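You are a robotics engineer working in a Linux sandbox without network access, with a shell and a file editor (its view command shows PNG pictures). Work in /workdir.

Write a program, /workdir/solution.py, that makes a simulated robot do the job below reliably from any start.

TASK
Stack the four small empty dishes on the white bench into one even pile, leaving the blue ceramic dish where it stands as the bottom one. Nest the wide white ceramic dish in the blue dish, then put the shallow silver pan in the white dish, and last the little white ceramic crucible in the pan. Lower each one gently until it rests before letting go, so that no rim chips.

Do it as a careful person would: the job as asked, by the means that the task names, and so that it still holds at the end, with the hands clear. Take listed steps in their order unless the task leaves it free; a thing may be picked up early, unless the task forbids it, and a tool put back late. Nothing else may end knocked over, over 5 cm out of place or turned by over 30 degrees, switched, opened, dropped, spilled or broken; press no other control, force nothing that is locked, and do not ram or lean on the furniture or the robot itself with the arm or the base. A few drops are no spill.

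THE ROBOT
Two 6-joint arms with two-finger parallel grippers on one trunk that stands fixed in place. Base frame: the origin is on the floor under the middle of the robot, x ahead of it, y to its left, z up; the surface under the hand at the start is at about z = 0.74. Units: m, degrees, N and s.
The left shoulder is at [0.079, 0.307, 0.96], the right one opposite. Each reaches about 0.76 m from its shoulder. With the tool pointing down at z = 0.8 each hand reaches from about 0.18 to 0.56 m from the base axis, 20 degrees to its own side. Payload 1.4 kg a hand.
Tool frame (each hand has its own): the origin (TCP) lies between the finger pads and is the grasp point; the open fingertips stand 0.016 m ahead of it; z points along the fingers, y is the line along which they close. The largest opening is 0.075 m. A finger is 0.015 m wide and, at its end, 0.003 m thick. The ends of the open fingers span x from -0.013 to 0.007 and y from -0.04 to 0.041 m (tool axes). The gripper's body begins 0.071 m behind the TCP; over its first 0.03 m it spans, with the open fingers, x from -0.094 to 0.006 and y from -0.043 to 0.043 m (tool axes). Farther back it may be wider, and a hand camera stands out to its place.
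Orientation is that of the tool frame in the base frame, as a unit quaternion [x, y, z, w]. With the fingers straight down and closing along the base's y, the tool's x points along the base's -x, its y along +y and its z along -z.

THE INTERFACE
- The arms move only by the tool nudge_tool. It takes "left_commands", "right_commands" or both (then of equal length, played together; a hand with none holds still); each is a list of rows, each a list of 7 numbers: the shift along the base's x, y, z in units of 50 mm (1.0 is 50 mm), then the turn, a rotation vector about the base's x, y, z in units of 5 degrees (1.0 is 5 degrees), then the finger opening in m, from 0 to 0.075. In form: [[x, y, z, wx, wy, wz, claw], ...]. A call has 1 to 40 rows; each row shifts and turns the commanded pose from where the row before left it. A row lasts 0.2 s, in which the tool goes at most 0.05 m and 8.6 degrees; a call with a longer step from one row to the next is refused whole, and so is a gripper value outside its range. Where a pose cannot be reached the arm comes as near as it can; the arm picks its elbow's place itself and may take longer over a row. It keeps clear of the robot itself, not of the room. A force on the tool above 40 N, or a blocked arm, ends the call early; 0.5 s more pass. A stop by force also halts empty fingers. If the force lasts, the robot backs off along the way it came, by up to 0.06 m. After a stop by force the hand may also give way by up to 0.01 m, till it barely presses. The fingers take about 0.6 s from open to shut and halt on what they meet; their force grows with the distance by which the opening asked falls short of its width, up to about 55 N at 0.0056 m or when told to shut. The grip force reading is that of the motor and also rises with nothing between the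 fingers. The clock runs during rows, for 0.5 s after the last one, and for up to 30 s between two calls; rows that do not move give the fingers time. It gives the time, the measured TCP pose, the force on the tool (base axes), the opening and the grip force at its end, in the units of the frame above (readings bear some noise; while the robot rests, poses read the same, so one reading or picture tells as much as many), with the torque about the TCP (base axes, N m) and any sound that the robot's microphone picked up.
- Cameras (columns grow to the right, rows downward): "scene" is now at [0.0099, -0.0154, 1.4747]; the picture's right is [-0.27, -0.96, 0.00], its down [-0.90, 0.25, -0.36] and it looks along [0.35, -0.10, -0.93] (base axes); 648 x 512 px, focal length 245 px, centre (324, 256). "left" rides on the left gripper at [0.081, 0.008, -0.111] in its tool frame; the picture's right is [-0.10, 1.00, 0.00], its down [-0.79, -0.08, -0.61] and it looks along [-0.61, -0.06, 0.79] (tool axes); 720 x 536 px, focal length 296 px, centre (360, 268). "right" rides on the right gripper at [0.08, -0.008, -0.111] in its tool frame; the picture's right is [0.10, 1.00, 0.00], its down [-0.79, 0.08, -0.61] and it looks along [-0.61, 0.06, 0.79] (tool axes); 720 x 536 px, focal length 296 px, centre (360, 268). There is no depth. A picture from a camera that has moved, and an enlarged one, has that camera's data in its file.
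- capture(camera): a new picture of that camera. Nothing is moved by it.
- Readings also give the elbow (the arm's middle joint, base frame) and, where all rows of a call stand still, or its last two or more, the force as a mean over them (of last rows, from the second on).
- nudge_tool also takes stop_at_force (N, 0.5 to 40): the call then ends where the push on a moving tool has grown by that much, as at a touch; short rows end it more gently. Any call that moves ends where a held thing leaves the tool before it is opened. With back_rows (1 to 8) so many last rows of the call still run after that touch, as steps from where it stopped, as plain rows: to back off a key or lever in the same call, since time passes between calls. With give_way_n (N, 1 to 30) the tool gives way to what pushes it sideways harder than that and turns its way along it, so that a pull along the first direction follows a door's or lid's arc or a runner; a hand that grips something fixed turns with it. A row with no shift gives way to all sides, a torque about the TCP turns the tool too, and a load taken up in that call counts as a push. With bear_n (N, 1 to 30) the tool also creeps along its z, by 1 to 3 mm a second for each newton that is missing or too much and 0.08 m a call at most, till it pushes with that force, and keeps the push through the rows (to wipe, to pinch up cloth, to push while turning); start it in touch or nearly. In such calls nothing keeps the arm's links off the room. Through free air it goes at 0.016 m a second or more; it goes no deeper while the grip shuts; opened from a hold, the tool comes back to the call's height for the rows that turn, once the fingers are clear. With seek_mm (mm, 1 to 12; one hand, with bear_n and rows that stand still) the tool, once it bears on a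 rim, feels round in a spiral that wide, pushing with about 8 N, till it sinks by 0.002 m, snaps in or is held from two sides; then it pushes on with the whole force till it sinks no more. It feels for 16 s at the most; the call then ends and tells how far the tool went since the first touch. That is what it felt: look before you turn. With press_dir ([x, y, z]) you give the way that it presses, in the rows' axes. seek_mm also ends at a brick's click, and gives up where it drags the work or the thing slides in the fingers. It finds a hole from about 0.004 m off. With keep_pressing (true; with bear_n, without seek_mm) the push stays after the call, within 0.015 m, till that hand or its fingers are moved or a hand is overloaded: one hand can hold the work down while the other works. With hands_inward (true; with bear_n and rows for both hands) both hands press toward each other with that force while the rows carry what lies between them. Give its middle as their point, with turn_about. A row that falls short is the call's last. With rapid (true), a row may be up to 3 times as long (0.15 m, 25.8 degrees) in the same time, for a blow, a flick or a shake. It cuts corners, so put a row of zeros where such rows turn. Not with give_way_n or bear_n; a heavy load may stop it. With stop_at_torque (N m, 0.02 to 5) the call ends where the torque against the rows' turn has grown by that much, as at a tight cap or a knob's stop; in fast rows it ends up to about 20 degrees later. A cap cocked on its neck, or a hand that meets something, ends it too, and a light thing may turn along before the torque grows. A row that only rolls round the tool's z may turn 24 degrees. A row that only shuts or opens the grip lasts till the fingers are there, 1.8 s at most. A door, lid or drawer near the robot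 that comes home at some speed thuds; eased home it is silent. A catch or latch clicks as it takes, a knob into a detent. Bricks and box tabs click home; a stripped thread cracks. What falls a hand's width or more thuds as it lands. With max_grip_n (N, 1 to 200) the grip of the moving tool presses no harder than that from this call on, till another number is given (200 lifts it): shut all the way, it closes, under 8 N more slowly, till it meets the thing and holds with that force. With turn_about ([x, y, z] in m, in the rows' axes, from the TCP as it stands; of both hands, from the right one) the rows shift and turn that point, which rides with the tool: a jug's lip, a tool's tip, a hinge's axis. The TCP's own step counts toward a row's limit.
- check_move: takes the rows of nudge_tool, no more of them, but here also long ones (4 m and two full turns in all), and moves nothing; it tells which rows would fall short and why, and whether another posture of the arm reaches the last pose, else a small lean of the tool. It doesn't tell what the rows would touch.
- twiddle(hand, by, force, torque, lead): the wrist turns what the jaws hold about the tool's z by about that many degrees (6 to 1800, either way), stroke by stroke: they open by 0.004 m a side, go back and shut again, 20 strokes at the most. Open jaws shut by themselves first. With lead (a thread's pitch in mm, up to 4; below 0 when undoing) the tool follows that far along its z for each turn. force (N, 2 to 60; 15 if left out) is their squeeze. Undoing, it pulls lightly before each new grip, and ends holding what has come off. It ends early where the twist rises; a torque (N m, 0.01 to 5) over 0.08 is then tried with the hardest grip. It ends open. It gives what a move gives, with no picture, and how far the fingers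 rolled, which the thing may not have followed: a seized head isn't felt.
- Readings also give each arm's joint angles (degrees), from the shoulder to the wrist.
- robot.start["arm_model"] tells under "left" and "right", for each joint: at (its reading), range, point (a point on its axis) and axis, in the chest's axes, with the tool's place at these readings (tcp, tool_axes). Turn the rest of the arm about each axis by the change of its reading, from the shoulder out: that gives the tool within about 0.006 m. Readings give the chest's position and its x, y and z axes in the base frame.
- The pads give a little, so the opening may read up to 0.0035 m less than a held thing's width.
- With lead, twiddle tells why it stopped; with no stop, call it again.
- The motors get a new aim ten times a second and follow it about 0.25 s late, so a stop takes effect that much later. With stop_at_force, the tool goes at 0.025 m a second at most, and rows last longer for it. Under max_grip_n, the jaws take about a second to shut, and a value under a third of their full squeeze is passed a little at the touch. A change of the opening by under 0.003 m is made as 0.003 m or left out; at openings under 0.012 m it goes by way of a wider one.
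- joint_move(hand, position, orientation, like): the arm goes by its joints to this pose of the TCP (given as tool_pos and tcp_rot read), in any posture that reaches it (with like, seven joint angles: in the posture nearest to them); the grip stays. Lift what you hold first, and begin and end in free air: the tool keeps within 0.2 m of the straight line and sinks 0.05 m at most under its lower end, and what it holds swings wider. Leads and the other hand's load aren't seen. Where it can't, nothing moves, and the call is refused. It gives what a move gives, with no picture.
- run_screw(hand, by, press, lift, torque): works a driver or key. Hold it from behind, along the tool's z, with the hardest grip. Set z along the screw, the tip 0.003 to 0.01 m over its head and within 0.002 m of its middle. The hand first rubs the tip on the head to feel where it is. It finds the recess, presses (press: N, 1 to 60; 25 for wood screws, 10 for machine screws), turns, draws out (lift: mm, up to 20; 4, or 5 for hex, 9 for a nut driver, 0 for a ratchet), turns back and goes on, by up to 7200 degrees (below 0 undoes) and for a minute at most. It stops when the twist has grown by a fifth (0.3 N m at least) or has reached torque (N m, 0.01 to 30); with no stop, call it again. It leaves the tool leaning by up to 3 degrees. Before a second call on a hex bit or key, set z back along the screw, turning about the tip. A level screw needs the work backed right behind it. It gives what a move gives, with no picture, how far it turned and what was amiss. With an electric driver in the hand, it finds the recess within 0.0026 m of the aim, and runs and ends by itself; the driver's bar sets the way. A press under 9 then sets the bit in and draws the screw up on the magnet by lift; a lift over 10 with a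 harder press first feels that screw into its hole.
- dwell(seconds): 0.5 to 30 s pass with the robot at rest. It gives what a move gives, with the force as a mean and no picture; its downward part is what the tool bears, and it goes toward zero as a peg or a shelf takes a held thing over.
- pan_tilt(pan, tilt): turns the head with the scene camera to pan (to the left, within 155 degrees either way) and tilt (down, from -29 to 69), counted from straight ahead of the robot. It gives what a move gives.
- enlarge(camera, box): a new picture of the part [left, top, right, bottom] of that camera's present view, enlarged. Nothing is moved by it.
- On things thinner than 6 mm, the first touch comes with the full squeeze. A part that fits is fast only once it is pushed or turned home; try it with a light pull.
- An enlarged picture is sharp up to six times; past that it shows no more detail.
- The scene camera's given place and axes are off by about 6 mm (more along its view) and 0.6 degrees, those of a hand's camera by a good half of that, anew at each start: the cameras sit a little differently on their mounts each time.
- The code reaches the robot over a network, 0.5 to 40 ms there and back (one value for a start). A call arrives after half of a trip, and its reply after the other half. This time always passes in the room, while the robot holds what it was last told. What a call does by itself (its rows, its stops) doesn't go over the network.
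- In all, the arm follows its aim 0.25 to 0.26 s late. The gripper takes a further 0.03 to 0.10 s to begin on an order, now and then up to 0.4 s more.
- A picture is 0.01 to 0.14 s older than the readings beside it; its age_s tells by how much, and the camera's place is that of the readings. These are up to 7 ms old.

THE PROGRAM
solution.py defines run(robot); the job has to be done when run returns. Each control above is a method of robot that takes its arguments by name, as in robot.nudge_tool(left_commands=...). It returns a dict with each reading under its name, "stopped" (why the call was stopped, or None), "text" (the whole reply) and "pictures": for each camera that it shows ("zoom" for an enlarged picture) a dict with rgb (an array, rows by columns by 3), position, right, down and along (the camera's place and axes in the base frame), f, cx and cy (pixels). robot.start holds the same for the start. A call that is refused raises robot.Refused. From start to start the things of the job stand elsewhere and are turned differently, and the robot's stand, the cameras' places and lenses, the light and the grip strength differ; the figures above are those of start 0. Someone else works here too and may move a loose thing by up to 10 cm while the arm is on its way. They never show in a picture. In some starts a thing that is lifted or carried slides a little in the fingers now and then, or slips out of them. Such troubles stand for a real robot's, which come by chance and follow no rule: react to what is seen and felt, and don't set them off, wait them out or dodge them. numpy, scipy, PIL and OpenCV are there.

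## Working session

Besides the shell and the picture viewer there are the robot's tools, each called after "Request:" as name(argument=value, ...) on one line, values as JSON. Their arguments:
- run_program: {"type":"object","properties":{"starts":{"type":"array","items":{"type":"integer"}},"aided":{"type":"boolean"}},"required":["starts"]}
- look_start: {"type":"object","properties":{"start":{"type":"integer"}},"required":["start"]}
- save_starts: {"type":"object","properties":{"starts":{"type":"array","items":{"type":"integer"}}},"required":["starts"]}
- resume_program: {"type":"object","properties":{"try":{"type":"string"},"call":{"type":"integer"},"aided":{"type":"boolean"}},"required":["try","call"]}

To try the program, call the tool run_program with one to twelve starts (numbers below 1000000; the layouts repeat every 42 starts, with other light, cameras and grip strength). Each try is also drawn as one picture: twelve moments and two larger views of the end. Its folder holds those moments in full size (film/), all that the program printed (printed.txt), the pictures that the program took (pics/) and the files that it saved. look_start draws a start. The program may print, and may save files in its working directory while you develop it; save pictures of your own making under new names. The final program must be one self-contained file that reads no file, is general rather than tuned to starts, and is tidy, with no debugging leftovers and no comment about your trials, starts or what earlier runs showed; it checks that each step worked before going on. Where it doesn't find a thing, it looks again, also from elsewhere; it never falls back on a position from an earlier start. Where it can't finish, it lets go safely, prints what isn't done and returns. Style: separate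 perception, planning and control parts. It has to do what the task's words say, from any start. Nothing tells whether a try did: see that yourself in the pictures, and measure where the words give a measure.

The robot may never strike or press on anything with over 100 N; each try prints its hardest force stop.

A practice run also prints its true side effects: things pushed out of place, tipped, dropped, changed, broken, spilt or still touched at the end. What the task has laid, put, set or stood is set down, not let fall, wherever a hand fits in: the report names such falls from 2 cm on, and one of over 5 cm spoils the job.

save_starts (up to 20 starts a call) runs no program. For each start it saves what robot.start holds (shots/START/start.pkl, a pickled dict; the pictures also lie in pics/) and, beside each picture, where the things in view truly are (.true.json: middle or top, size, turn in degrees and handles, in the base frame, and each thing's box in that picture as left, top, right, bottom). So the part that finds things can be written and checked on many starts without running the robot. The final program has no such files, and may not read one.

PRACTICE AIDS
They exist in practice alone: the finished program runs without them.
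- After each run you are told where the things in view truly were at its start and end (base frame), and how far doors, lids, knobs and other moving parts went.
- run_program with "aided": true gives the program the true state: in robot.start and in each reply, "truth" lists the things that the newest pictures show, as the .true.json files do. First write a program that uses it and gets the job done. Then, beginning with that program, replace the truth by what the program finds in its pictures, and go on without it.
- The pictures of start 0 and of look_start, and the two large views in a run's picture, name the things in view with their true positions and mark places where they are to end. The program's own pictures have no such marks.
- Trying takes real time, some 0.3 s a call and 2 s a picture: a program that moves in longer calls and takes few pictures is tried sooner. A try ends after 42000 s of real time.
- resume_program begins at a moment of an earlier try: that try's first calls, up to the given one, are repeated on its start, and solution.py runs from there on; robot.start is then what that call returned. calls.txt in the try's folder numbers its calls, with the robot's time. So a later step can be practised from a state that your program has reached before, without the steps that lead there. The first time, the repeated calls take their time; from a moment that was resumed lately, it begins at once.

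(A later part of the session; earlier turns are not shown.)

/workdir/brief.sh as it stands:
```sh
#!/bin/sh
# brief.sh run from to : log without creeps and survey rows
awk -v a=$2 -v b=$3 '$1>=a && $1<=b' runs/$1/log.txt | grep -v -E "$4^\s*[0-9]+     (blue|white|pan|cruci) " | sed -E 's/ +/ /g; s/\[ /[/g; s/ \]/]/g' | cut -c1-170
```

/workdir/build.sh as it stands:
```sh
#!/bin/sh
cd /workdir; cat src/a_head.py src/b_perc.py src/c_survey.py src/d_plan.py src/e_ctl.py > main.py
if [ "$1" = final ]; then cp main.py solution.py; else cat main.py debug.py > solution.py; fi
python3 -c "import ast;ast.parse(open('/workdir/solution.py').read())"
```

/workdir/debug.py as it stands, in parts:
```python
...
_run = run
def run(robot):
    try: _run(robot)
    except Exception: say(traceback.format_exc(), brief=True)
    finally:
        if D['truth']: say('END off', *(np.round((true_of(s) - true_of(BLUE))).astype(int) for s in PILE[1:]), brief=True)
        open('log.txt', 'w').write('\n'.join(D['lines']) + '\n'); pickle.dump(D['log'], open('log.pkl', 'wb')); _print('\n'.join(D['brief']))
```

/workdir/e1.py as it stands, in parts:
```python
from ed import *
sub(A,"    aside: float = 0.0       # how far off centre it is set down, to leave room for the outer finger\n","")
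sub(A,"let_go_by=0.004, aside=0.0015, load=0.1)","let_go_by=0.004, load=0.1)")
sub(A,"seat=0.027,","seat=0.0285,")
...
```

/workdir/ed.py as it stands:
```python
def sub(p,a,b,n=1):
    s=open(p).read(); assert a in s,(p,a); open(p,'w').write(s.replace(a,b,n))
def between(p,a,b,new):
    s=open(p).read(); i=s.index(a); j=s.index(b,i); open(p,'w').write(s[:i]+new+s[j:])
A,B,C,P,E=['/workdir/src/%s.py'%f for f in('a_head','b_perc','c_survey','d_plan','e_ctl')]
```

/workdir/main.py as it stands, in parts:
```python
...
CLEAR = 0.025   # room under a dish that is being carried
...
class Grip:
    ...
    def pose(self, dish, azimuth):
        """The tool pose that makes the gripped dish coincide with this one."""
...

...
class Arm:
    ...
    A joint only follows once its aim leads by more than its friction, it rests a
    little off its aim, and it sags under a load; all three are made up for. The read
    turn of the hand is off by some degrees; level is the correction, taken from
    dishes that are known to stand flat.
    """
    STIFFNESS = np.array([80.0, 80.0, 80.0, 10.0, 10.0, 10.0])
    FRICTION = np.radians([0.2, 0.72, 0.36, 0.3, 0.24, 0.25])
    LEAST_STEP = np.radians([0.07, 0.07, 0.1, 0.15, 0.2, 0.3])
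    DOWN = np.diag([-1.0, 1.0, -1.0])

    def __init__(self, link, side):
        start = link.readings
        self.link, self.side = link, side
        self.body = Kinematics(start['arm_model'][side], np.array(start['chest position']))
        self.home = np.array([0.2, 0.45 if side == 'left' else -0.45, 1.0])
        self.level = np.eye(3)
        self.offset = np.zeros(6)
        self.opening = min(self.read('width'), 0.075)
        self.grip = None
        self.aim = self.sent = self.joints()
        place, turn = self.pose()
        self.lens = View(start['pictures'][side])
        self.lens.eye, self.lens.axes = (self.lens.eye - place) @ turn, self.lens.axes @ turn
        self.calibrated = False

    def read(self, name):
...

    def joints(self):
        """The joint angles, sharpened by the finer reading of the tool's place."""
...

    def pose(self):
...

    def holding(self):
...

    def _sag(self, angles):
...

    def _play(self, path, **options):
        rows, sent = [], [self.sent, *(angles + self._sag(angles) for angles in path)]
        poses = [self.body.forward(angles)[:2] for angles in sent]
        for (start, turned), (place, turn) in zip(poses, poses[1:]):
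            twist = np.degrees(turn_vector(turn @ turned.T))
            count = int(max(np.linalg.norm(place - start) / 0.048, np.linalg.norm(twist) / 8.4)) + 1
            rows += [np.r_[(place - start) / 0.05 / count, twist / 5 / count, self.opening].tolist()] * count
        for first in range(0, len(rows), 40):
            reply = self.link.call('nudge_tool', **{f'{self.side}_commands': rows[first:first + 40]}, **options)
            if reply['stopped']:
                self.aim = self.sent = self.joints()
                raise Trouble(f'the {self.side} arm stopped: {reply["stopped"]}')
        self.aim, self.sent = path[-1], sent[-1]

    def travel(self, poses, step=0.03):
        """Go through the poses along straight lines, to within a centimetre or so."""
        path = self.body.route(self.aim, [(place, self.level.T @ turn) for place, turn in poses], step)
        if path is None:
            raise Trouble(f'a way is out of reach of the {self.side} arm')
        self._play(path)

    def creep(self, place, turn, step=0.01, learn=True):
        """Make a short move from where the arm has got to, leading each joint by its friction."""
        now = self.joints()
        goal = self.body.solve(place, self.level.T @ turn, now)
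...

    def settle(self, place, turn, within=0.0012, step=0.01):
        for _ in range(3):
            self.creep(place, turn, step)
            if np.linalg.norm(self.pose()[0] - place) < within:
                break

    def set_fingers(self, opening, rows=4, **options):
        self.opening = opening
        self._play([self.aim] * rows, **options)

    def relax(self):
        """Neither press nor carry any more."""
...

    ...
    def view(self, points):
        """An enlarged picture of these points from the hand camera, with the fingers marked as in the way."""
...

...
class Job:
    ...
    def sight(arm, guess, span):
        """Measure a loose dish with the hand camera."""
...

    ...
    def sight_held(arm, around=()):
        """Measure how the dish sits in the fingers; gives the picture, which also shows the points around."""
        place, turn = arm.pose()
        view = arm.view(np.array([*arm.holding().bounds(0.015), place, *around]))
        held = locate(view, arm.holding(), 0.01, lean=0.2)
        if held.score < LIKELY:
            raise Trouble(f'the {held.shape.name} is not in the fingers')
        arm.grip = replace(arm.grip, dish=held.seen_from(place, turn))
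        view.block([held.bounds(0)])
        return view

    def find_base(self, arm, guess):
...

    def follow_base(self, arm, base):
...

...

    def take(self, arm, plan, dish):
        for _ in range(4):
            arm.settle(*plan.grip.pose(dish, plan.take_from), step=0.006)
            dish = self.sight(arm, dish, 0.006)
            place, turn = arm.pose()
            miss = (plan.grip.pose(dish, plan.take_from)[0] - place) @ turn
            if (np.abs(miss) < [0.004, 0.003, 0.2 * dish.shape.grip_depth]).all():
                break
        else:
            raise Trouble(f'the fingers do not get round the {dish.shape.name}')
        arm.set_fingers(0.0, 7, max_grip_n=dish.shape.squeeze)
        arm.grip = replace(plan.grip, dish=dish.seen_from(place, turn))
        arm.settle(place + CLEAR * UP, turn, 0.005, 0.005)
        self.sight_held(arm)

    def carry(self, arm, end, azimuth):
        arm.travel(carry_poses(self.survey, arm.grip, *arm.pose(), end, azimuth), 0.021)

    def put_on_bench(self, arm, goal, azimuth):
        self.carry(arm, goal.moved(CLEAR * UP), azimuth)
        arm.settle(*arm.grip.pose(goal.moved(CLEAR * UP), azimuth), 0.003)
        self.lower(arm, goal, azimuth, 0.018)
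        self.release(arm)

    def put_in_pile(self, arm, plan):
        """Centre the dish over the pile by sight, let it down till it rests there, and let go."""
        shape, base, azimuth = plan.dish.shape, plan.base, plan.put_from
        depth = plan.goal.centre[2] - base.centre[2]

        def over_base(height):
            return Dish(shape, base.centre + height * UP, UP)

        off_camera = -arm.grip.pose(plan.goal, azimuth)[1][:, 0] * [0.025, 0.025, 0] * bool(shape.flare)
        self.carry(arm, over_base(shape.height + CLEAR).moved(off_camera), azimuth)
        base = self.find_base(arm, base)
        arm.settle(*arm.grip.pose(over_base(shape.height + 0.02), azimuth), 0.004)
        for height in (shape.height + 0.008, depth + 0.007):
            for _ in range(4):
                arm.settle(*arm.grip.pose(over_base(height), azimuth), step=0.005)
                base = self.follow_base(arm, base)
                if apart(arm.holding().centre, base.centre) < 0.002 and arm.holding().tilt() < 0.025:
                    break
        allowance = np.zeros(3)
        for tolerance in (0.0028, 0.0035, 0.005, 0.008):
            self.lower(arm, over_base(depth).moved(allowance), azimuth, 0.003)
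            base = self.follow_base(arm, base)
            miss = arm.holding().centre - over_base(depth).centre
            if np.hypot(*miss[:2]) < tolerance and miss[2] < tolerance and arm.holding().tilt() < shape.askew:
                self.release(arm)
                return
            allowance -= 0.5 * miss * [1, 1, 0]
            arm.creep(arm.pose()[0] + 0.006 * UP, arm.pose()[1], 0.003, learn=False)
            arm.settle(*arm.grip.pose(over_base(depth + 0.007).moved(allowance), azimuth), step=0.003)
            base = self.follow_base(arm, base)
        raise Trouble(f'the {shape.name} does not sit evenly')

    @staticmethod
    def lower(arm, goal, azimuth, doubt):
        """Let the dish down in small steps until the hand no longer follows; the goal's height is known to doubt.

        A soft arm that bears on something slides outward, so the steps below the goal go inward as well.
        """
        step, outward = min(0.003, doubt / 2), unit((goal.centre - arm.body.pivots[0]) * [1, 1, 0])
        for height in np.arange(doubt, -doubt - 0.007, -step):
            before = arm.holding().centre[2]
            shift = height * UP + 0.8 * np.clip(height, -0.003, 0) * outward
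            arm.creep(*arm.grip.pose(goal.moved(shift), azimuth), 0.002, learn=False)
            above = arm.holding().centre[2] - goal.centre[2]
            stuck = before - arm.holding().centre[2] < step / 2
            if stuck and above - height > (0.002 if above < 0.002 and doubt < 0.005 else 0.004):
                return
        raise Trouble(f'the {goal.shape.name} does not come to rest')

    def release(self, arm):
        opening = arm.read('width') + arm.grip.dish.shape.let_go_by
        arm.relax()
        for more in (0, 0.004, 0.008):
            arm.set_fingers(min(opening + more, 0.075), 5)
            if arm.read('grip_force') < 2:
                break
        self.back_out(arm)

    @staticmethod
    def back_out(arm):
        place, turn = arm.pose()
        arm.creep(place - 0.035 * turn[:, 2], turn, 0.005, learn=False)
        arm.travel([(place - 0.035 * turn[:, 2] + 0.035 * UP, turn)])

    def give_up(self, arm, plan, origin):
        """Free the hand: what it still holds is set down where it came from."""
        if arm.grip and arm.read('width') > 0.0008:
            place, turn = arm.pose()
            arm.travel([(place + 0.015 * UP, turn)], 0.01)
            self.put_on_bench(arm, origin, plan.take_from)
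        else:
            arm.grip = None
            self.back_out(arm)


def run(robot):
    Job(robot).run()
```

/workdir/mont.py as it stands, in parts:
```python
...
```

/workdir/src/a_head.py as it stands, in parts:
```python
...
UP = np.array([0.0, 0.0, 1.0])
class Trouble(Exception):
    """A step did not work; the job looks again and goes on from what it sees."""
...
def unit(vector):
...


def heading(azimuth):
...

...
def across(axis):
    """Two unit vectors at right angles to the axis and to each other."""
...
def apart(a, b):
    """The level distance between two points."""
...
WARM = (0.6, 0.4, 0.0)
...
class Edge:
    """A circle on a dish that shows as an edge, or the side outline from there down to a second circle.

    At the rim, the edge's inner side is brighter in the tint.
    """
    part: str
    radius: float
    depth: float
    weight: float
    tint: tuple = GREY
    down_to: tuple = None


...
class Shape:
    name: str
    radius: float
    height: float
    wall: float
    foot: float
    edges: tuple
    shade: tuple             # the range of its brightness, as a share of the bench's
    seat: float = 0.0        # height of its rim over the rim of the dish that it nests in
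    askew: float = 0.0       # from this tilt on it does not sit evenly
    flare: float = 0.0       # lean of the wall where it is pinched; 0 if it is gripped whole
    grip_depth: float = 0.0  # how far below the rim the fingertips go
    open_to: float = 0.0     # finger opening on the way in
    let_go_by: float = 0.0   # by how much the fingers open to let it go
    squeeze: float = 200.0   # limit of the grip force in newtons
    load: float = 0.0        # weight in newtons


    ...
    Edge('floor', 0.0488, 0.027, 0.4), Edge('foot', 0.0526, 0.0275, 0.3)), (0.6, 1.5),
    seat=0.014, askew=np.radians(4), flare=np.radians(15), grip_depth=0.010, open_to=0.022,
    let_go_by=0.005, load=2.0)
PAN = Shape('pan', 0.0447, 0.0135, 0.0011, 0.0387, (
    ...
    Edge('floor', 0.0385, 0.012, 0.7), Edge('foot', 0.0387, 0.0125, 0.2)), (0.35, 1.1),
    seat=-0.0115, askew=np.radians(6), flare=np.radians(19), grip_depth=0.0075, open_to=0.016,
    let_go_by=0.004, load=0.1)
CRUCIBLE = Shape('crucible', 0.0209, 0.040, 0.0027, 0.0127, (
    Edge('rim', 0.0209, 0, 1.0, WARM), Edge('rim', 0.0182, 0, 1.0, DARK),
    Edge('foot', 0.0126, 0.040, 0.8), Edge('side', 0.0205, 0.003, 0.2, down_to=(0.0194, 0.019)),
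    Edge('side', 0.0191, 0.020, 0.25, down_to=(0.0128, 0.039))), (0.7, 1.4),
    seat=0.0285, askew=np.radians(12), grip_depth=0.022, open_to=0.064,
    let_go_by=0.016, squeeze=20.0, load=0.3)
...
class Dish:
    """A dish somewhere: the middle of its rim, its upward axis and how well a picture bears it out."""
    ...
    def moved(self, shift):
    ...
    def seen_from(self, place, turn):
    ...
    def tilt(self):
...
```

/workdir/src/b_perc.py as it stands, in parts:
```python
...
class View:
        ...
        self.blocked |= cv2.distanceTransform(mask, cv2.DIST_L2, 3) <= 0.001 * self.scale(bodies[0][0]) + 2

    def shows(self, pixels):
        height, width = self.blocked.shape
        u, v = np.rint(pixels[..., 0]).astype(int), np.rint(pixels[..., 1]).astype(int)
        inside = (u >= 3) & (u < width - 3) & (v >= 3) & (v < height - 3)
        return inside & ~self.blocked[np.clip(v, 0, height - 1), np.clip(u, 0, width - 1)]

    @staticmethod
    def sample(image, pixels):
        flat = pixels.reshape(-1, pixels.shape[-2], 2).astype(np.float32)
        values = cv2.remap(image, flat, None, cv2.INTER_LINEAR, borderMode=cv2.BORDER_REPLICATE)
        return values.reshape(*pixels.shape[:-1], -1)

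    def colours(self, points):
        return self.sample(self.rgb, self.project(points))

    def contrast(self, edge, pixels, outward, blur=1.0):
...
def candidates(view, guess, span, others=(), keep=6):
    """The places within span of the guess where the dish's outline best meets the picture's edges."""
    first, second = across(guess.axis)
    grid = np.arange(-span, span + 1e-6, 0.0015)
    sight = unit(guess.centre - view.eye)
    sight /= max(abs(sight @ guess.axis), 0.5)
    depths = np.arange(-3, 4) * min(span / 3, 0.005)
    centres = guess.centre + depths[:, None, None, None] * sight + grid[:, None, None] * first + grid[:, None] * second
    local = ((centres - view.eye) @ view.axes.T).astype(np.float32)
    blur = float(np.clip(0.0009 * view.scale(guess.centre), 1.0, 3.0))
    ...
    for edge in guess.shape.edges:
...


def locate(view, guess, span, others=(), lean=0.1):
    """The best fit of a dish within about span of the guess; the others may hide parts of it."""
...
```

View /workdir/v/a.jpg

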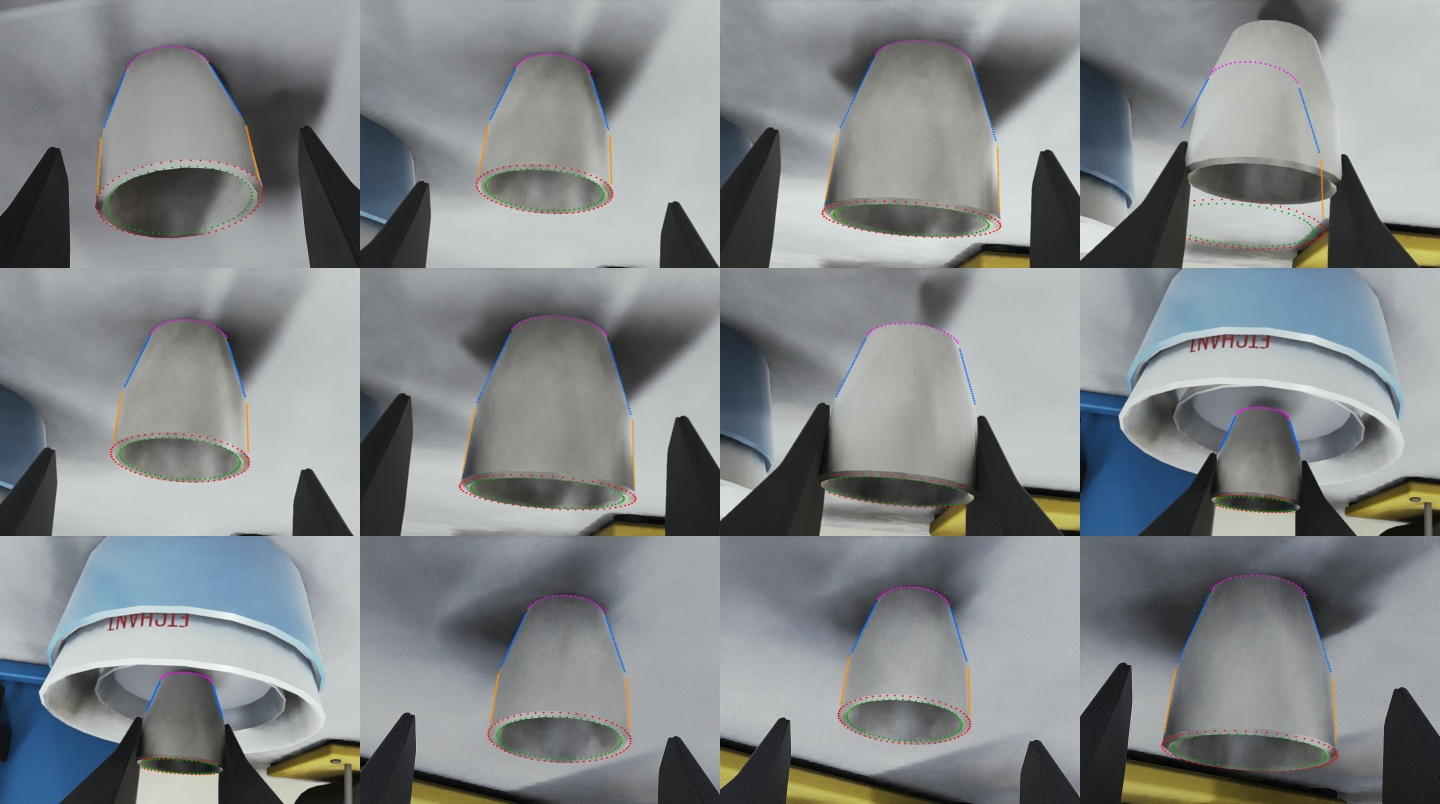

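```bash
cd /workdir && cat > e4.py <<'EOF'
from ed import *
sub(A,"    Edge('rim', 0.0209, 0, 1.0, WARM), Edge('rim', 0.0182","    Edge('lip', 0.0208, 0, 1.0, WARM), Edge('rim', 0.0182")
sub(A,"At the rim, the edge's inner side is brighter in the tint.","The inner side of a 'rim' edge is brighter in the tint; other edges may step either way.")
sub(A,"grip_depth=0.022, open_to=0.064","grip_depth=0.026, open_to=0.064")
sub(A,"grip_depth=0.010, open_to=0.022,\n    let_go_by=0.005,","grip_depth=0.010, open_to=0.028,\n    let_go_by=0.014,")
sub(A,"grip_depth=0.0075, open_to=0.016,\n    let_go_by=0.004,","grip_depth=0.007, open_to=0.021,\n    let_go_by=0.0035, aside=0.003,")
sub(A,"    squeeze: float","    aside: float = 0.0       # how far off centre it is set down, to leave room for the outer finger\n    squeeze: float")
between(B,"    first, second = across(guess.axis)\n    grid","    centres =",'''    sight = unit(guess.centre - view.eye)
    first, second = across(sight)
    grid = np.arange(-span, span + 1e-6, 0.0015)
    depths = np.linspace(-span, span, 2 * int(span / 0.005) + 3)
''')
sub(E,"""            raise Trouble(f'a way is out of reach of the {self.side} arm')
        self._play(path)
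""","""            raise Trouble(f'a way is out of reach of the {self.side} arm')
        self._play(path)
        if np.abs(self.aim - self.joints()).max() > self.LOST:
            self.offset = np.zeros(6)
            self._resume_here()
""")
sub(E,"                self.aim = self.sent = self.joints()\n                raise","                self._resume_here()\n                raise")
sub(E,"    def _play(self","""    def _resume_here(self):
        \"\"\"Take it that the arm's command is where the arm now is.\"\"\"
        self.aim = self.joints()
        self.sent = self.aim + self._sag(self.aim)

    def _play(self""")
sub(E,"    DOWN = np.diag","    LOST = np.radians(3.5)  # a joint that is farther from its aim than this no longer has that aim\n    DOWN = np.diag")
between(E,"    def settle(","    def set_fingers",'''    def settle(self, place, turn, within=0.0012, step=0.01, may_touch=False):
        """Creep until the hand is there. Where it may touch something, it tries less hard and learns nothing."""
        offset = self.offset
        for _ in range(2 if may_touch else 3):
            self.creep(place, turn, step)
            if np.linalg.norm(self.pose()[0] - place) < within:
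                break
        if may_touch:
            self.offset = offset

    def shift(self, by, step=0.005):
        place, turn = self.pose()
        self.creep(place + by, turn, step, learn=False)

''')
between(E,"    def take(","    def carry(",'''    def take(self, arm, plan, dish):
        """Put the fingers round the dish or its wall, close them, and lift it a little."""
        shape = dish.shape
        entry = np.array([0, 0, -0.0025]) + 0.0015 * plan.grip.outward if shape.flare else np.zeros(3)
        for _ in range(5):
            place, turn = plan.grip.pose(dish, plan.take_from)
            arm.settle(place + turn @ entry, turn, 0.002, 0.006, may_touch=True)
            dish = self.sight(arm, dish, 0.008)
            place, turn = arm.pose()
            miss = (plan.grip.pose(dish, plan.take_from)[0] - place) @ turn + entry
            if (np.abs(miss[:2]) < [0.005, 0.0035]).all() and -0.005 < miss[2] < 0.0015 + 0.05 * shape.grip_depth:
                break
            if miss[2] > 0.003:
                arm.settle(place + turn @ (miss - [0, 0, miss[2] + 0.006]), turn, 0.002, may_touch=True)
        else:
            raise Trouble(f'the fingers do not get round the {shape.name}')
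        if shape.flare:
            arm.opening = 0.012
            arm.shift(turn @ (miss - entry), 0.001)
        arm.set_fingers(0.0, 7, max_grip_n=shape.squeeze)
        arm.grip = replace(plan.grip, dish=dish.seen_from(*arm.pose()))
        arm.settle(arm.pose()[0] + CLEAR * UP, turn, 0.005, 0.005)
        self.sight_held(arm)

''')
between(E,"    def put_in_pile(","    @staticmethod\n    def lower(",'''    def put_in_pile(self, arm, plan):
        """Centre the dish over the pile by sight, let it down till it rests there, and let go."""
        shape, base, azimuth = plan.dish.shape, plan.base, plan.put_from
        depth, aside = plan.goal.centre[2] - base.centre[2], shape.aside * heading(azimuth)

        def over_base(height):
            return Dish(shape, base.centre + height * UP + aside, UP)

        off_camera = -arm.grip.pose(plan.goal, azimuth)[1][:, 0] * [0.025, 0.025, 0] * bool(shape.flare)
        self.carry(arm, over_base(shape.height + CLEAR).moved(off_camera), azimuth)
        base = self.find_base(arm, base)
        arm.settle(*arm.grip.pose(over_base(shape.height + 0.02), azimuth), 0.004)
        for height in (shape.height + 0.008, depth + 0.013):
            for _ in range(3):
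                arm.settle(*arm.grip.pose(over_base(height), azimuth), step=0.005, may_touch=height < shape.height)
                base = self.follow_base(arm, base)
                if apart(arm.holding().centre, base.centre + aside) < 0.002 and arm.holding().tilt() < shape.askew / 3:
                    break
        allowance = np.zeros(3)
        for tolerance in (0.0028, 0.0035, 0.0045, 0.007):
            self.lower(arm, over_base(depth).moved(allowance), azimuth, 0.003)
            base = self.follow_base(arm, base)
            miss = arm.holding().centre - over_base(depth).centre
            if np.hypot(*miss[:2]) < tolerance and miss[2] < tolerance and arm.holding().tilt() < shape.askew:
                self.release(arm)
                return
            allowance -= 0.5 * miss * [1, 1, 0]
            arm.shift(0.008 * UP)
            arm.settle(*arm.grip.pose(over_base(depth + 0.013).moved(allowance), azimuth), may_touch=True)
            base = self.follow_base(arm, base)
        raise Trouble(f'the {shape.name} does not sit evenly')

''')
sub(E,"        for height in np.arange(doubt, -doubt - 0.007, -step):","        for height in (doubt + 0.004, *np.arange(doubt, -doubt - 0.007, -step)):")
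sub(E,"held = locate(view, arm.holding(), 0.01, lean=0.2)","held = locate(view, arm.holding(), 0.015, lean=0.2)")
between(E,"    def release(","def run(robot)",'''    def release(self, arm):
        grip, width = arm.grip, arm.read('width')
        arm.relax()
        for more in (0, 0.004, 0.008):
            arm.set_fingers(min(width + grip.dish.shape.let_go_by + more, 0.075), 5)
            if arm.read('grip_force') < 2:
                break
        self.back_out(arm, grip)

    @staticmethod
    def back_out(arm, grip):
        """Draw the fingers back along their length, keeping the outer one off a wall that leans over it."""
        way = -arm.pose()[1] @ (UP + 0.25 * grip.outward * bool(grip.dish.shape.flare))
        arm.shift(0.035 * way, 0.004)
        arm.travel([(arm.pose()[0] + 0.035 * UP, arm.pose()[1])])

    def give_up(self, arm, plan, origin):
        """Free the hand: what it still holds is set down where it came from."""
        if arm.grip and arm.read('width') > 0.0008:
            place, turn = arm.pose()
            arm.travel([(place + 0.015 * UP, turn)], 0.01)
            self.put_on_bench(arm, origin, plan.take_from)
        else:
            arm.grip = None
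            self.back_out(arm, plan.grip)


''')
EOF
python3 e4.py; ./build.sh; python3 t14.py 014_start3 | sed -E 's/ +/ /g; s/\[ /[/g; s/ \]/]/g' | sed -n 4p; cat t10.py | head -30; ls shots/4 shots/4/pics
```

```text
start3 160 0.25 [-5.1 0.4] | 0.65 [2.4 8.1 -11.9] [-0.3 -0.3] | 0.65 [2.4 8.1 -11.9] [-0.3 -0.3]
from t9 import *
for run in sys.argv[1:]:
  for n,w,cs in views(run):
    try: S=Survey(w,cs); print(run,n,len(S.pile),' | '.join(f'{d.shape.name[:3]} {d.score:.2f} {(d.centre*1000).round()} {np.degrees(d.tilt()):.0f}' for d in S.dishes()))
    except Trouble as t: print(run,n,t)
shots/4:
pics
start.pkl

shots/4/pics:
000_left.json
000_left.png
000_left.true.json
000_right.json
000_right.png
000_right.true.json
000_scene.json
000_scene.png
000_scene.true.json
```

Request:
run_program(starts=[4,3,7,8], aided=true)

```text
start 4: the program ran to its end; ended at 155 s after 117 calls; force stops 0; side effects: none; picture: runs/018_start4/film.png
truly, at the start (base frame, m): etching dish middle [0.494, -0.036, 0.755], turned -64.0 degrees; rinsing dish middle [0.58, -0.218, 0.76], turned -174.0 degrees; weighing pan middle [0.524, -0.5, 0.748], turned -172.0 degrees; crucible middle [0.435, 0.142, 0.76], turned 148.0 degrees; upper grip lever middle [0.642, -0.378, 0.922], turned to 0.0 degrees (shut 0.0, open 55.0); upper right grip jaw middle [0.688, -0.295, 0.995], slid to 0.0 (shut 0.0, open 0.003); upper left grip jaw middle [0.688, -0.264, 0.995], slid to 0.0 (shut 0.0, open 0.003); lower grip lever middle [0.642, -0.181, 0.872], turned to 0.0 degrees (shut 0.0, open 55.0); lower right grip jaw middle [0.688, -0.295, 0.859], slid to 0.0 (shut 0.0, open 0.003); lower left grip jaw middle [0.688, -0.264, 0.859], slid to 0.0 (shut 0.0,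 open 0.003); sanding disc middle [0.685, 0.495, 0.965], turned to 0.0 degrees (shut 0.0, open 360.0); test speed dial middle [0.558, -0.706, 0.852], turned to 120.0 degrees (shut 0.0, open 240.0); belt tension lever middle [0.742, 0.305, 0.944], turned to -0.0 degrees (shut 0.0, open 40.0); crosshead middle [0.692, -0.285, 1.219], slid to -0.0 (shut 0.0, open 0.28)
truly, at the end (base frame, m): etching dish middle [0.58, -0.219, 0.781], turned -65.0 degrees; rinsing dish middle [0.58, -0.219, 0.76], turned -174.0 degrees; weighing pan middle [0.586, -0.217, 0.777], turned -146.0 degrees; crucible middle [0.581, -0.218, 0.794], turned 136.0 degrees; crosshead down button middle [0.562, -0.693, 0.998], slid to -0.0 (shut 0.0, open 0.004); crosshead up button middle [0.562, -0.693, 1.04], slid to -0.0 (shut 0.0, open 0.004); tensile test button middle [0.562, -0.693, 0.945], slid to -0.0 (shut 0.0, open 0.004); upper grip lever middle [0.642, -0.378, 0.922], turned to 0.0 degrees (shut 0.0, open 55.0)
truly, parts that move: upper grip lever turns from 0 (shut) to 55 (open) degrees: 0 at the start, 0 to 0 on the way, 0 at the end; upper right grip jaw slides from 0 (shut) to 3 (open) mm: 0 at the start, 0 to 0 on the way, 0 at the end; upper left grip jaw slides from 0 (shut) to 3 (open) mm: 0 at the start, 0 to 0 on the way, 0 at the end; lower grip lever turns from 0 (shut) to 55 (open) degrees: 0 at the start, 0 to 0 on the way, 0 at the end; lower right grip jaw slides from 0 (shut) to 3 (open) mm: 0 at the start, 0 to 0 on the way, 0 at the end; lower left grip jaw slides from 0 (shut) to 3 (open) mm: 0 at the start, 0 to 0 on the way, 0 at the end; sanding disc turns from 0 (shut) to 360 (open) degrees: 0 at the start, 0 to 0 on the way, 0 at the end; test speed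 dial turns from 0 (shut) to 240 (open) degrees: 120 at the start, 120 to 120 on the way, 120 at the end
117 The four dishes are in one even pile.
117 END off [ 0  0 16] [6 2 4] [ 1  1 34]

start 3: the program ran to its end; ended at 554 s after 429 calls; force stops 0; side effects: crucible a is still touched; picture: runs/018_start3/film.png
truly, at the start (base frame, m): etching dish middle [0.498, 0.138, 0.755], turned -49.0 degrees; rinsing dish middle [0.585, -0.04, 0.76], turned -7.0 degrees; weighing pan middle [0.522, -0.184, 0.748], turned -100.0 degrees; crucible middle [0.456, 0.33, 0.76], turned -155.0 degrees; lower grip lever middle [0.692, -0.281, 0.872], turned to 0.0 degrees (shut 0.0, open 55.0)
truly, at the end (base frame, m): etching dish middle [0.585, -0.04, 0.78], turned -64.0 degrees; rinsing dish middle [0.585, -0.04, 0.76], turned -8.0 degrees; weighing pan middle [0.585, -0.048, 0.776], turned -99.0 degrees; crucible middle [0.196, -0.458, 0.983], turned -155.0 degrees
truly, parts that move: lower grip lever turns from 0 (shut) to 55 (open) degrees: 0 at the start, 0 to 0 on the way, 0 at the end; lower left grip jaw slides from 0 (shut) to 3 (open) mm: 0 at the start, 0 to 0 on the way, 0 at the end; upper grip lever turns from 0 (shut) to 55 (open) degrees: 0 at the start, 0 to 0 on the way, 0 at the end; lower right grip jaw slides from 0 (shut) to 3 (open) mm: 0 at the start, 0 to 0 on the way, 0 at the end; upper left grip jaw slides from 0 (shut) to 3 (open) mm: 0 at the start, 0 to 0 on the way, 0 at the end; upper right grip jaw slides from 0 (shut) to 3 (open) mm: 0 at the start, 0 to 0 on the way, 0 at the end; belt tension lever turns from 0 (shut) to 40 (open) degrees: -0 at the start, -0 to -0 on the way, -0 at the end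; sanding disc turns from 0 (shut) to 360 (open) degrees: 0 at the start, 0 to 0 on the way, 0 at the end
 28 Looking again: the right arm stopped: stopped in row 1 (right hand): the held thing left the tool; the commanded pose is now the measured one.
145 Looking again: the pan does not sit evenly.
196 PLAN crucible left 1.00 [-26.   0.] [0. 0.] RELAY [500.  64. 780.]
313 Looking again: the crucible does not sit evenly.
399 Looking again: the crucible does not sit evenly.
423 Looking again: a way is out of reach of the right arm.
429 Not done, not in the pile: pan, crucible.
429 END off [ 0  0 15] [ 0 -8  3] [-389 -418  223]

start 7: the program ran to its end; ended at 263 s after 214 calls; force stops 0; side effects: none; picture: runs/018_start7/film.png
truly, at the start (base frame, m): etching dish middle [0.543, 0.028, 0.755], turned 170.0 degrees; rinsing dish middle [0.553, -0.147, 0.76], turned -154.0 degrees; weighing pan middle [0.42, -0.301, 0.748], turned 36.0 degrees; crucible middle [0.566, 0.23, 0.76], turned -91.0 degrees; lower grip lever middle [0.642, -0.231, 0.872], turned to 0.0 degrees (shut 0.0, open 55.0); upper left grip jaw middle [0.688, -0.314, 0.995], slid to 0.0 (shut 0.0, open 0.003); upper right grip jaw middle [0.688, -0.345, 0.995], slid to 0.0 (shut 0.0, open 0.003); belt tension lever middle [0.742, 0.255, 0.944], turned to -0.0 degrees (shut 0.0, open 40.0); upper grip lever middle [0.642, -0.428, 0.922], turned to 0.0 degrees (shut 0.0, open 55.0); lower left grip jaw middle [0.688, -0.314, 0.859], slid to 0.0 (shut 0.0, open 0.003)
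truly, at the end (base frame, m): etching dish middle [0.551, -0.147, 0.782], turned 142.0 degrees; rinsing dish middle [0.55, -0.147, 0.76], turned -153.0 degrees; weighing pan middle [0.558, -0.147, 0.779], turned 48.0 degrees; crucible middle [0.55, -0.146, 0.795], turned -90.0 degrees; upper grip lever middle [0.642, -0.428, 0.922], turned to 0.0 degrees (shut 0.0, open 55.0)
truly, parts that move: lower grip lever turns from 0 (shut) to 55 (open) degrees: 0 at the start, 0 to 0 on the way, 0 at the end; upper left grip jaw slides from 0 (shut) to 3 (open) mm: 0 at the start, 0 to 0 on the way, 0 at the end; upper right grip jaw slides from 0 (shut) to 3 (open) mm: 0 at the start, 0 to 0 on the way, 0 at the end; belt tension lever turns from 0 (shut) to 40 (open) degrees: -0 at the start, -0 to -0 on the way, -0 at the end; upper grip lever turns from 0 (shut) to 55 (open) degrees: 0 at the start, 0 to 0 on the way, 0 at the end; lower left grip jaw slides from 0 (shut) to 3 (open) mm: 0 at the start, 0 to 0 on the way, 0 at the end; lower right grip jaw slides from 0 (shut) to 3 (open) mm: 0 at the start, 0 to 0 on the way, 0 at the end; test speed dial turns from 0 (shut) to 240 (open) degrees: 120 at the start, 120 to 120 on the way, 120 at the end
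 82 Looking again: the pan is not where it was.
142 PLAN crucible left 1.00 [-26.   0.] [0. 0.] RELAY [452.  -8. 780.]
214 The four dishes are in one even pile.
214 END off [ 1  0 17] [8 0 6] [ 0  1 35]

start 8: the program ran to its end; ended at 168 s after 130 calls; force stops 0; side effects: none; picture: runs/018_start8/film.png
truly, at the start (base frame, m): etching dish middle [0.544, -0.044, 0.755], turned -9.0 degrees; rinsing dish middle [0.586, -0.269, 0.76], turned 87.0 degrees; weighing pan middle [0.489, -0.516, 0.748], turned -143.0 degrees; crucible middle [0.444, 0.117, 0.76], turned -107.0 degrees; lower grip lever middle [0.692, -0.281, 0.872], turned to 0.0 degrees (shut 0.0, open 55.0); sanding disc middle [0.735, 0.395, 0.965], turned to 0.0 degrees (shut 0.0, open 360.0); upper grip lever middle [0.692, -0.478, 0.922], turned to 0.0 degrees (shut 0.0, open 55.0); upper left grip jaw middle [0.738, -0.364, 0.995], slid to 0.0 (shut 0.0, open 0.003); upper right grip jaw middle [0.738, -0.395, 0.995], slid to 0.0 (shut 0.0, open 0.003)
truly, at the end (base frame, m): etching dish middle [0.586, -0.269, 0.78], turned -11.0 degrees; rinsing dish middle [0.585, -0.269, 0.76], turned 87.0 degrees; weighing pan middle [0.591, -0.267, 0.777], turned -135.0 degrees; crucible middle [0.593, -0.27, 0.793], turned -110.0 degrees
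truly, parts that move: lower grip lever turns from 0 (shut) to 55 (open) degrees: 0 at the start, 0 to 0 on the way, 0 at the end; sanding disc turns from 0 (shut) to 360 (open) degrees: 0 at the start, 0 to 0 on the way, 0 at the end; upper grip lever turns from 0 (shut) to 55 (open) degrees: 0 at the start, 0 to 0 on the way, 0 at the end; upper left grip jaw slides from 0 (shut) to 3 (open) mm: 0 at the start, 0 to 0 on the way, 0 at the end; upper right grip jaw slides from 0 (shut) to 3 (open) mm: 0 at the start, 0 to 0 on the way, 0 at the end; lower right grip jaw slides from 0 (shut) to 3 (open) mm: 0 at the start, 0 to 0 on the way, 0 at the end; lower left grip jaw slides from 0 (shut) to 3 (open) mm: 0 at the start, 0 to 0 on the way, 0 at the end; belt tension lever turns from 0 (shut) to 40 (open) degrees: -0 at the start, -0 to -0 on the way, -0 at the end
130 The four dishes are in one even pile.
130 END off [ 1  0 15] [6 2 4] [ 8 -1 33]
```

```bash
cd /workdir && ls runs | tail -5 && ./brief.sh 018_start3 90 146 'fit|follow|travel|' | sed -E 's/ F \[.*//; s/level \[[^]]*\] //' | cut -c1-120
```

```text
017_start4
018_start3
018_start4
018_start7
018_start8
 90 creep z 813.1 err [-0.3 1. 0.5] [-0.1 0.2 0.1]
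 91 held [3.2 -37.8 19.2] [-0.1 -19.1] rel [2.2 1.2 22.2] true [-1. 1. 13.8]
 92 creep z 795.0 err [1.4 -0.1 2.9] [0.1 0. -0.1]
 93 creep z 792.9 err [-0.4 1.3 0.8] [0.2 0.2 0.3]
 94 held [1.9 -38.1 21.2] [0.1 -18.] rel [3.1 3.6 0.3] true [-1. 3. -6.2]
 95 creep z 797.6 err [1.3 -0.2 2.9] [0.2 -0.4 -0.]
 96 creep z 795.6 err [0.1 1.8 0.9] [-0. 0.1 0.1]
 97 held [1.6 -38.2 21.2] [0.2 -17.9] rel [3. 2.8 2.3] true [-1. 1. -4.2]
 98 creep z 792.5 err [-0.6 -1.2 -2.3] [-0. 0.1 -0.1]
 99 creep z 794.9 err [-0.1 1.7 0.1] [-0.1 0.1 0.1]
100 held [1.7 -37.7 21.1] [0.1 -18.2] rel [2.3 2.1 1.5] true [-1. 1. -5.2]
101 creep z 791.4 err [1.2 -0.3 2.8] [0.1 0. -0.1]
102 creep z 787.7 err [1.1 1.6 3.1] [0.2 -0.1 0.1]
103 creep z 787.2 err [2.3 2.9 4.1] [0.4 -0.2 0.1]
104 held [1.8 -38.1 21.1] [0.2 -17.5] rel [5.7 3.6 -5.6] true [2. 2. -12.2]
105 creep z 792.5 err [-0.5 0.2 -2.7] [-0.1 0.2 0.1]
106 creep z 793.7 err [1.3 -0.1 -1.2] [0.1 0. -0.1]
107 creep z 793.7 err [0.3 1.8 -1.2] [0.1 0. -0.]
108 held [1.7 -37.9 21.1] [0.1 -17.9] rel [1.6 0.9 0.1] true [-2. 0. -7.2]
109 creep z 791.8 err [2. 0.5 3.] [0.1 0. -0.2]
110 creep z 788.4 err [2.6 2.8 3.6] [0.4 -0.5 0.1]
111 creep z 786.8 err [3.4 3.1 3.5] [0.5 -0.7 0.1]
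112 creep z 786.1 err [5. 1.3 4.3] [0.4 -0.9 -0.1]
113 held [1.7 -38.3 21.1] [0.2 -17.5] rel [7.1 0.5 -6.3] true [2. 1. -12.2]
114 creep z 794.8 err [1.5 0.9 0.7] [0.2 0. 0.]
115 creep z 794.4 err [0.4 -0.4 -0.6] [-0.1 0. -0.1]
116 held [1.8 -37.9 21.] [0.1 -17.9] rel [-0.5 -1.4 0.9] true [-4. -3. -7.2]
117 creep z 793.8 err [1.9 0.8 5.1] [-0.1 0. 0.1]
118 held [1.8 -38.2 21.] [0.2 -17.9] rel [1.7 0.1 0.7] true [-2. -2. -6.2]
119 creep z 798.2 err [-1. 0.1 -3.6] [-0.3 0.4 0.]
120 creep z 794.6 err [1.4 0.7 0.] [0. -0. 0.1]
121 creep z 794.0 err [1.3 -0. -0.6] [-0. 0.1 0.1]
122 held [1.7 -38. 21.] [0.2 -18.1] rel [1.2 -0.4 0.8] true [-3. -1. -7.2]
123 creep z 793.7 err [2.5 1.5 5.2] [0.4 -0.3 0.1]
124 held [1.9 -37.8 21.2] [0.1 -18.1] rel [2.5 0.8 0.6] true [-1. 0. -6.2]
125 creep z 797.9 err [-1.1 0.1 -3.8] [-0.3 0.4 0.2]
126 creep z 796.6 err [1.9 1.8 1.8] [0.2 -0.1 0.1]
127 creep z 793.9 err [0.4 0.9 -0.9] [0. 0.1 0.1]
128 held [1.8 -37.9 21.] [-0. -18.1] rel [0.6 0.4 0.8] true [-3. -1. -7.2]
131 creep z 781.2 err [0.5 -0.1 0.8] [0.1 0.2 -0.2]
132 creep z 777.8 err [0. 0.1 0.4] [0.1 0.2 -0.1]
133 creep z 773.6 err [-0.7 0.5 0.2] [0.1 0.4 -0.1]
134 creep z 771.2 err [0. -0. 0.8] [0.1 0.2 -0.1]
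135 creep z 768.4 err [-0.3 0.2 1.] [0.1 0.2 -0.1]
136 creep z 764.9 err [-0.4 0.4 0.5] [0.1 0.2 -0.1]
137 creep z 762.1 err [-0.6 -0.3 0.7] [0.1 0.2 -0.1]
138 creep z 759.0 err [-1. 0.2 0.6] [0.1 0.2 -0.1]
139 creep z 757.9 err [0.3 0.5 2.5] [0.2 -0.2 -0.1]
140 creep z 755.9 err [3.9 1.1 3.5] [0.5 -0.9 -0.]
141 creep z 755.8 err [4. 1.2 6.4] [0.5 -0.9 -0.]
141 RELEASE pan T[525. -186. 748.] foot 0.74 tilt 1
143 fingers (0.0051, 5) 0.0054 0.1
144 creep z 789.7 err [1. 0.3 0.3] [0.3 -0.3 -0.1]
145 Looking again: the pan does not sit evenly.
```

```bash
cd /workdir && ./brief.sh 018_start3 236 312 'creep|travel|' | sed -E 's/ F \[.*//; s/level \[[^]]*\] //' | cut -c1-120 | head -60; ./brief.sh 018_start3 399 430 'creep|' | cut -c1-130 | tail -14
```

```text
236 fingers (0.0, 7) 0.0378 16.2
238 fit cruci 0.62 [498.3 57.4 795.4] moved [-0.5 0.4 -0.] tilt [0.5 0.4] T[495. 64. 780.] foot 0.76 tilt 1
240 fit cruci 0.77 [585.9 -41.8 863.2] moved [1.8 0. 0.1] tilt [1.3 0.2] T[581. -36. 851.] foot 0.829 tilt 3
240 fit white 0.62 [588.9 -46.7 787.4] moved [3.6 -5.6 -6.6] tilt [-0.7 0.5] T[585. -40. 780.] foot 0.764 tilt 1
240 held [-9.6 0.5 -6.6] [-40.2 0.4] rel [-2.1 4.1 75.9] true [-4. 4. 76.]
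245 fit cruci 0.79 [587.7 -46.1 835.1] moved [0. -0.5 -0.1] tilt [-0.3 0.2] T[584. -42. 824.] foot 0.803 tilt 1
245 follow white 0.57 moved [-1.3 2. -0.3]
245 held [-9.5 0.1 -6.5] [-40.2 0.5] rel [0.8 -2. 48.2] true [-1. -2. 49.]
247 fit cruci 0.79 [586.8 -44.1 835.8] moved [0.1 0.1 0.3] tilt [-0.1 0.1] T[583. -40. 824.] foot 0.803 tilt 1
247 follow white 0.58 moved [0.5 1.4 0.1]
247 held [-9.8 0.2 -6.7] [-40. 0.5] rel [-0.4 -1.2 48.8] true [-2. 0. 49.]
250 fit cruci 0.76 [588.4 -41.1 817.3] moved [-1.3 -0.2 0.8] tilt [1.5 -0.4] T[586. -36. 805.] foot 0.785 tilt 0
250 follow white 0.56 moved [0.6 -1.1 -0.1]
250 held [-9.3 -0. -8.1] [-42.1 0.5] rel [0.7 2.8 30.4] true [1. 4. 30.]
253 fit cruci 0.77 [587.4 -44.4 814.6] moved [0.1 -0.2 0.] tilt [-0.1 -0.2] T[585. -39. 802.] foot 0.781 tilt 1
253 follow white 0.56 moved [0.6 -0.4 -0.]
253 held [-9.3 -0.2 -8.] [-42.1 0.4] rel [-0.9 -0. 27.8] true [0. 1. 27.]
260 fit cruci 0.71 [608.9 -42.9 803.8] moved [17.6 2.2 -1.3] tilt [-1.9 -0.5] T[588. -37. 794.] foot 0.772 tilt 3
260 follow white 0.46 moved [-0.5 -1.5 -0.2]
260 held [-21.3 2. 5.] [-41.4 0.5] rel [21. 3. 17.1] true [3. 3. 19.]
263 fit cruci 0.76 [562.1 -48.3 817.] moved [-14.9 -1.7 1.] tilt [-1.4 -0.7] T[557. -44. 805.] foot 0.785 tilt 1
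263 follow white 0.52 moved [-0.1 0.6 -0.2]
263 held [-10.8 0.4 -5.6] [-40.2 0.3] rel [-25.6 -3.1 30.5] true [-28. -4. 30.]
270 fit cruci 0.63 [577.7 -46.3 804.6] moved [-0.6 0.2 0.7] tilt [1.2 -0.5] T[573. -40. 793.] foot 0.773 tilt 0
270 follow white 0.56 moved [0.6 -1.4 -0.3]
270 held [-10.8 0.6 -6.5] [-42.2 0.4] rel [-10.6 0.3 18.5] true [-12. 0. 18.]
274 fit cruci 0.76 [581.6 -48.8 815.7] moved [-2.1 -0.7 0.1] tilt [-0.3 -0.1] T[579. -43. 804.] foot 0.783 tilt 2
274 follow white 0.56 moved [0.4 1. -0.1]
274 held [-9.3 -0.1 -8.] [-42.3 0.5] rel [-7.1 -3.2 29.7] true [-6. -3. 29.]
280 fit cruci 0.68 [603.7 -46.4 803.] moved [20.4 0.5 -1.6] tilt [-1.3 -0.2] T[582. -42. 793.] foot 0.772 tilt 2
280 follow white 0.57 moved [-0.7 1. -0.2]
280 held [-23.2 0.4 7.1] [-41.5 0.3] rel [15.7 -1.8 17.2] true [-3. -2. 18.]
284 fit cruci 0.70 [575.9 -47.3 813.6] moved [2. -1.8 -0.7] tilt [-2.1 -0.9] T[551. -42. 804.] foot 0.784 tilt 1
284 follow white 0.51 moved [0. -1.2 0.1]
284 held [-24.2 -1.4 9.] [-39.3 -0.7] rel [-12.2 -1.5 27.6] true [-34. -2. 29.]
291 fit cruci 0.72 [552.6 -47.3 807.3] moved [-23.4 -0.4 3.1] tilt [0.4 -0.2] T[551. -40. 796.] foot 0.775 tilt 1
291 follow white 0.50 moved [-0.3 -1. -0.2]
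291 held [-8.3 -1.9 -8.5] [-40.4 -0.4] rel [-35.1 -0.6 21.6] true [-34. 0. 21.]
295 fit cruci 0.73 [593.6 -44.7 814.9] moved [2.4 1.9 -0.7] tilt [-0.3 0.8] T[590. -41. 804.] foot 0.783 tilt 1
295 follow white 0.46 moved [1.5 2.2 0.2]
295 held [-9.7 0. -6.4] [-40.3 0.3] rel [4.4 -0.1 28.9] true [5. -1. 29.]
309 RELEASE crucible T[497. 62. 760.] foot 0.74 tilt 0
311 fingers (0.0532, 5) 0.0532 0.1
418 fit cruci 0.77 [583.2 -41.9 846.1] moved [-0.2 -0.7 -4.6] tilt [-5.2 -2.3] T[582. -34. 831.] foot 0.809 tilt 7
418 fit white 0.64 [588.5 -46.9 788.7] moved [3.4 -5.7 -5.3] tilt [-0.7 0.2] T[585. -40. 780.] foot 0.764 tilt 1
418 held [-6.4 0.1 -3.1] [-30. -1.8] level [-0.2 -1.8 -0.] rel [-4.6 4.9 57.5] true [-3. 6. 56.]
422 fit cruci 0.70 [587.5 -46.4 836.7] moved [-0.9 0.4 -0.] tilt [-2.4 -0.4] T[585. -41. 821.] foot 0.8 tilt 2
422 follow white 0.64 moved [1.4 1.1 0.4]
422 held [-5.6 0.5 -3.5] [-27.7 -2.1] level [0. -1.8 -0.] rel [-1.9 -0.9 47.8] true [0. -1. 46.]
423 travel lead [0.1 -0.3 0.3 0. 0. -0.2] q [28 69 30 56 104 24] off [0.2 -0. -0.2 0.1 0.2 -0.3]
423 Looking again: a way is out of reach of the right arm.
424 travel lead [-0.1 -0. -0.2 0.2 0.6 -0.7] q [-39 -7 107 80 89 -38] off [0.2 -0. -0.2 0.1 0.2 -0.3]
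429 fit white 0.67 [581. -40.9 799.4] moved [-4.3 0.3 5.4] tilt [-1. 0.5] T[585. -40. 780.] foot 0.764 tilt 1
429 fit pan 0.45 [584.7 -44.8 784.8] moved [-0.6 -3.7 2.3] tilt [-0.7 -6.3] T[585. -48. 776.] foot 0.768 tilt 1
429 SURVEY pile 2
429 Not done, not in the pile: pan, crucible.
429 END off [0 0 15] [0 -8 3] [-389 -418 223]
```

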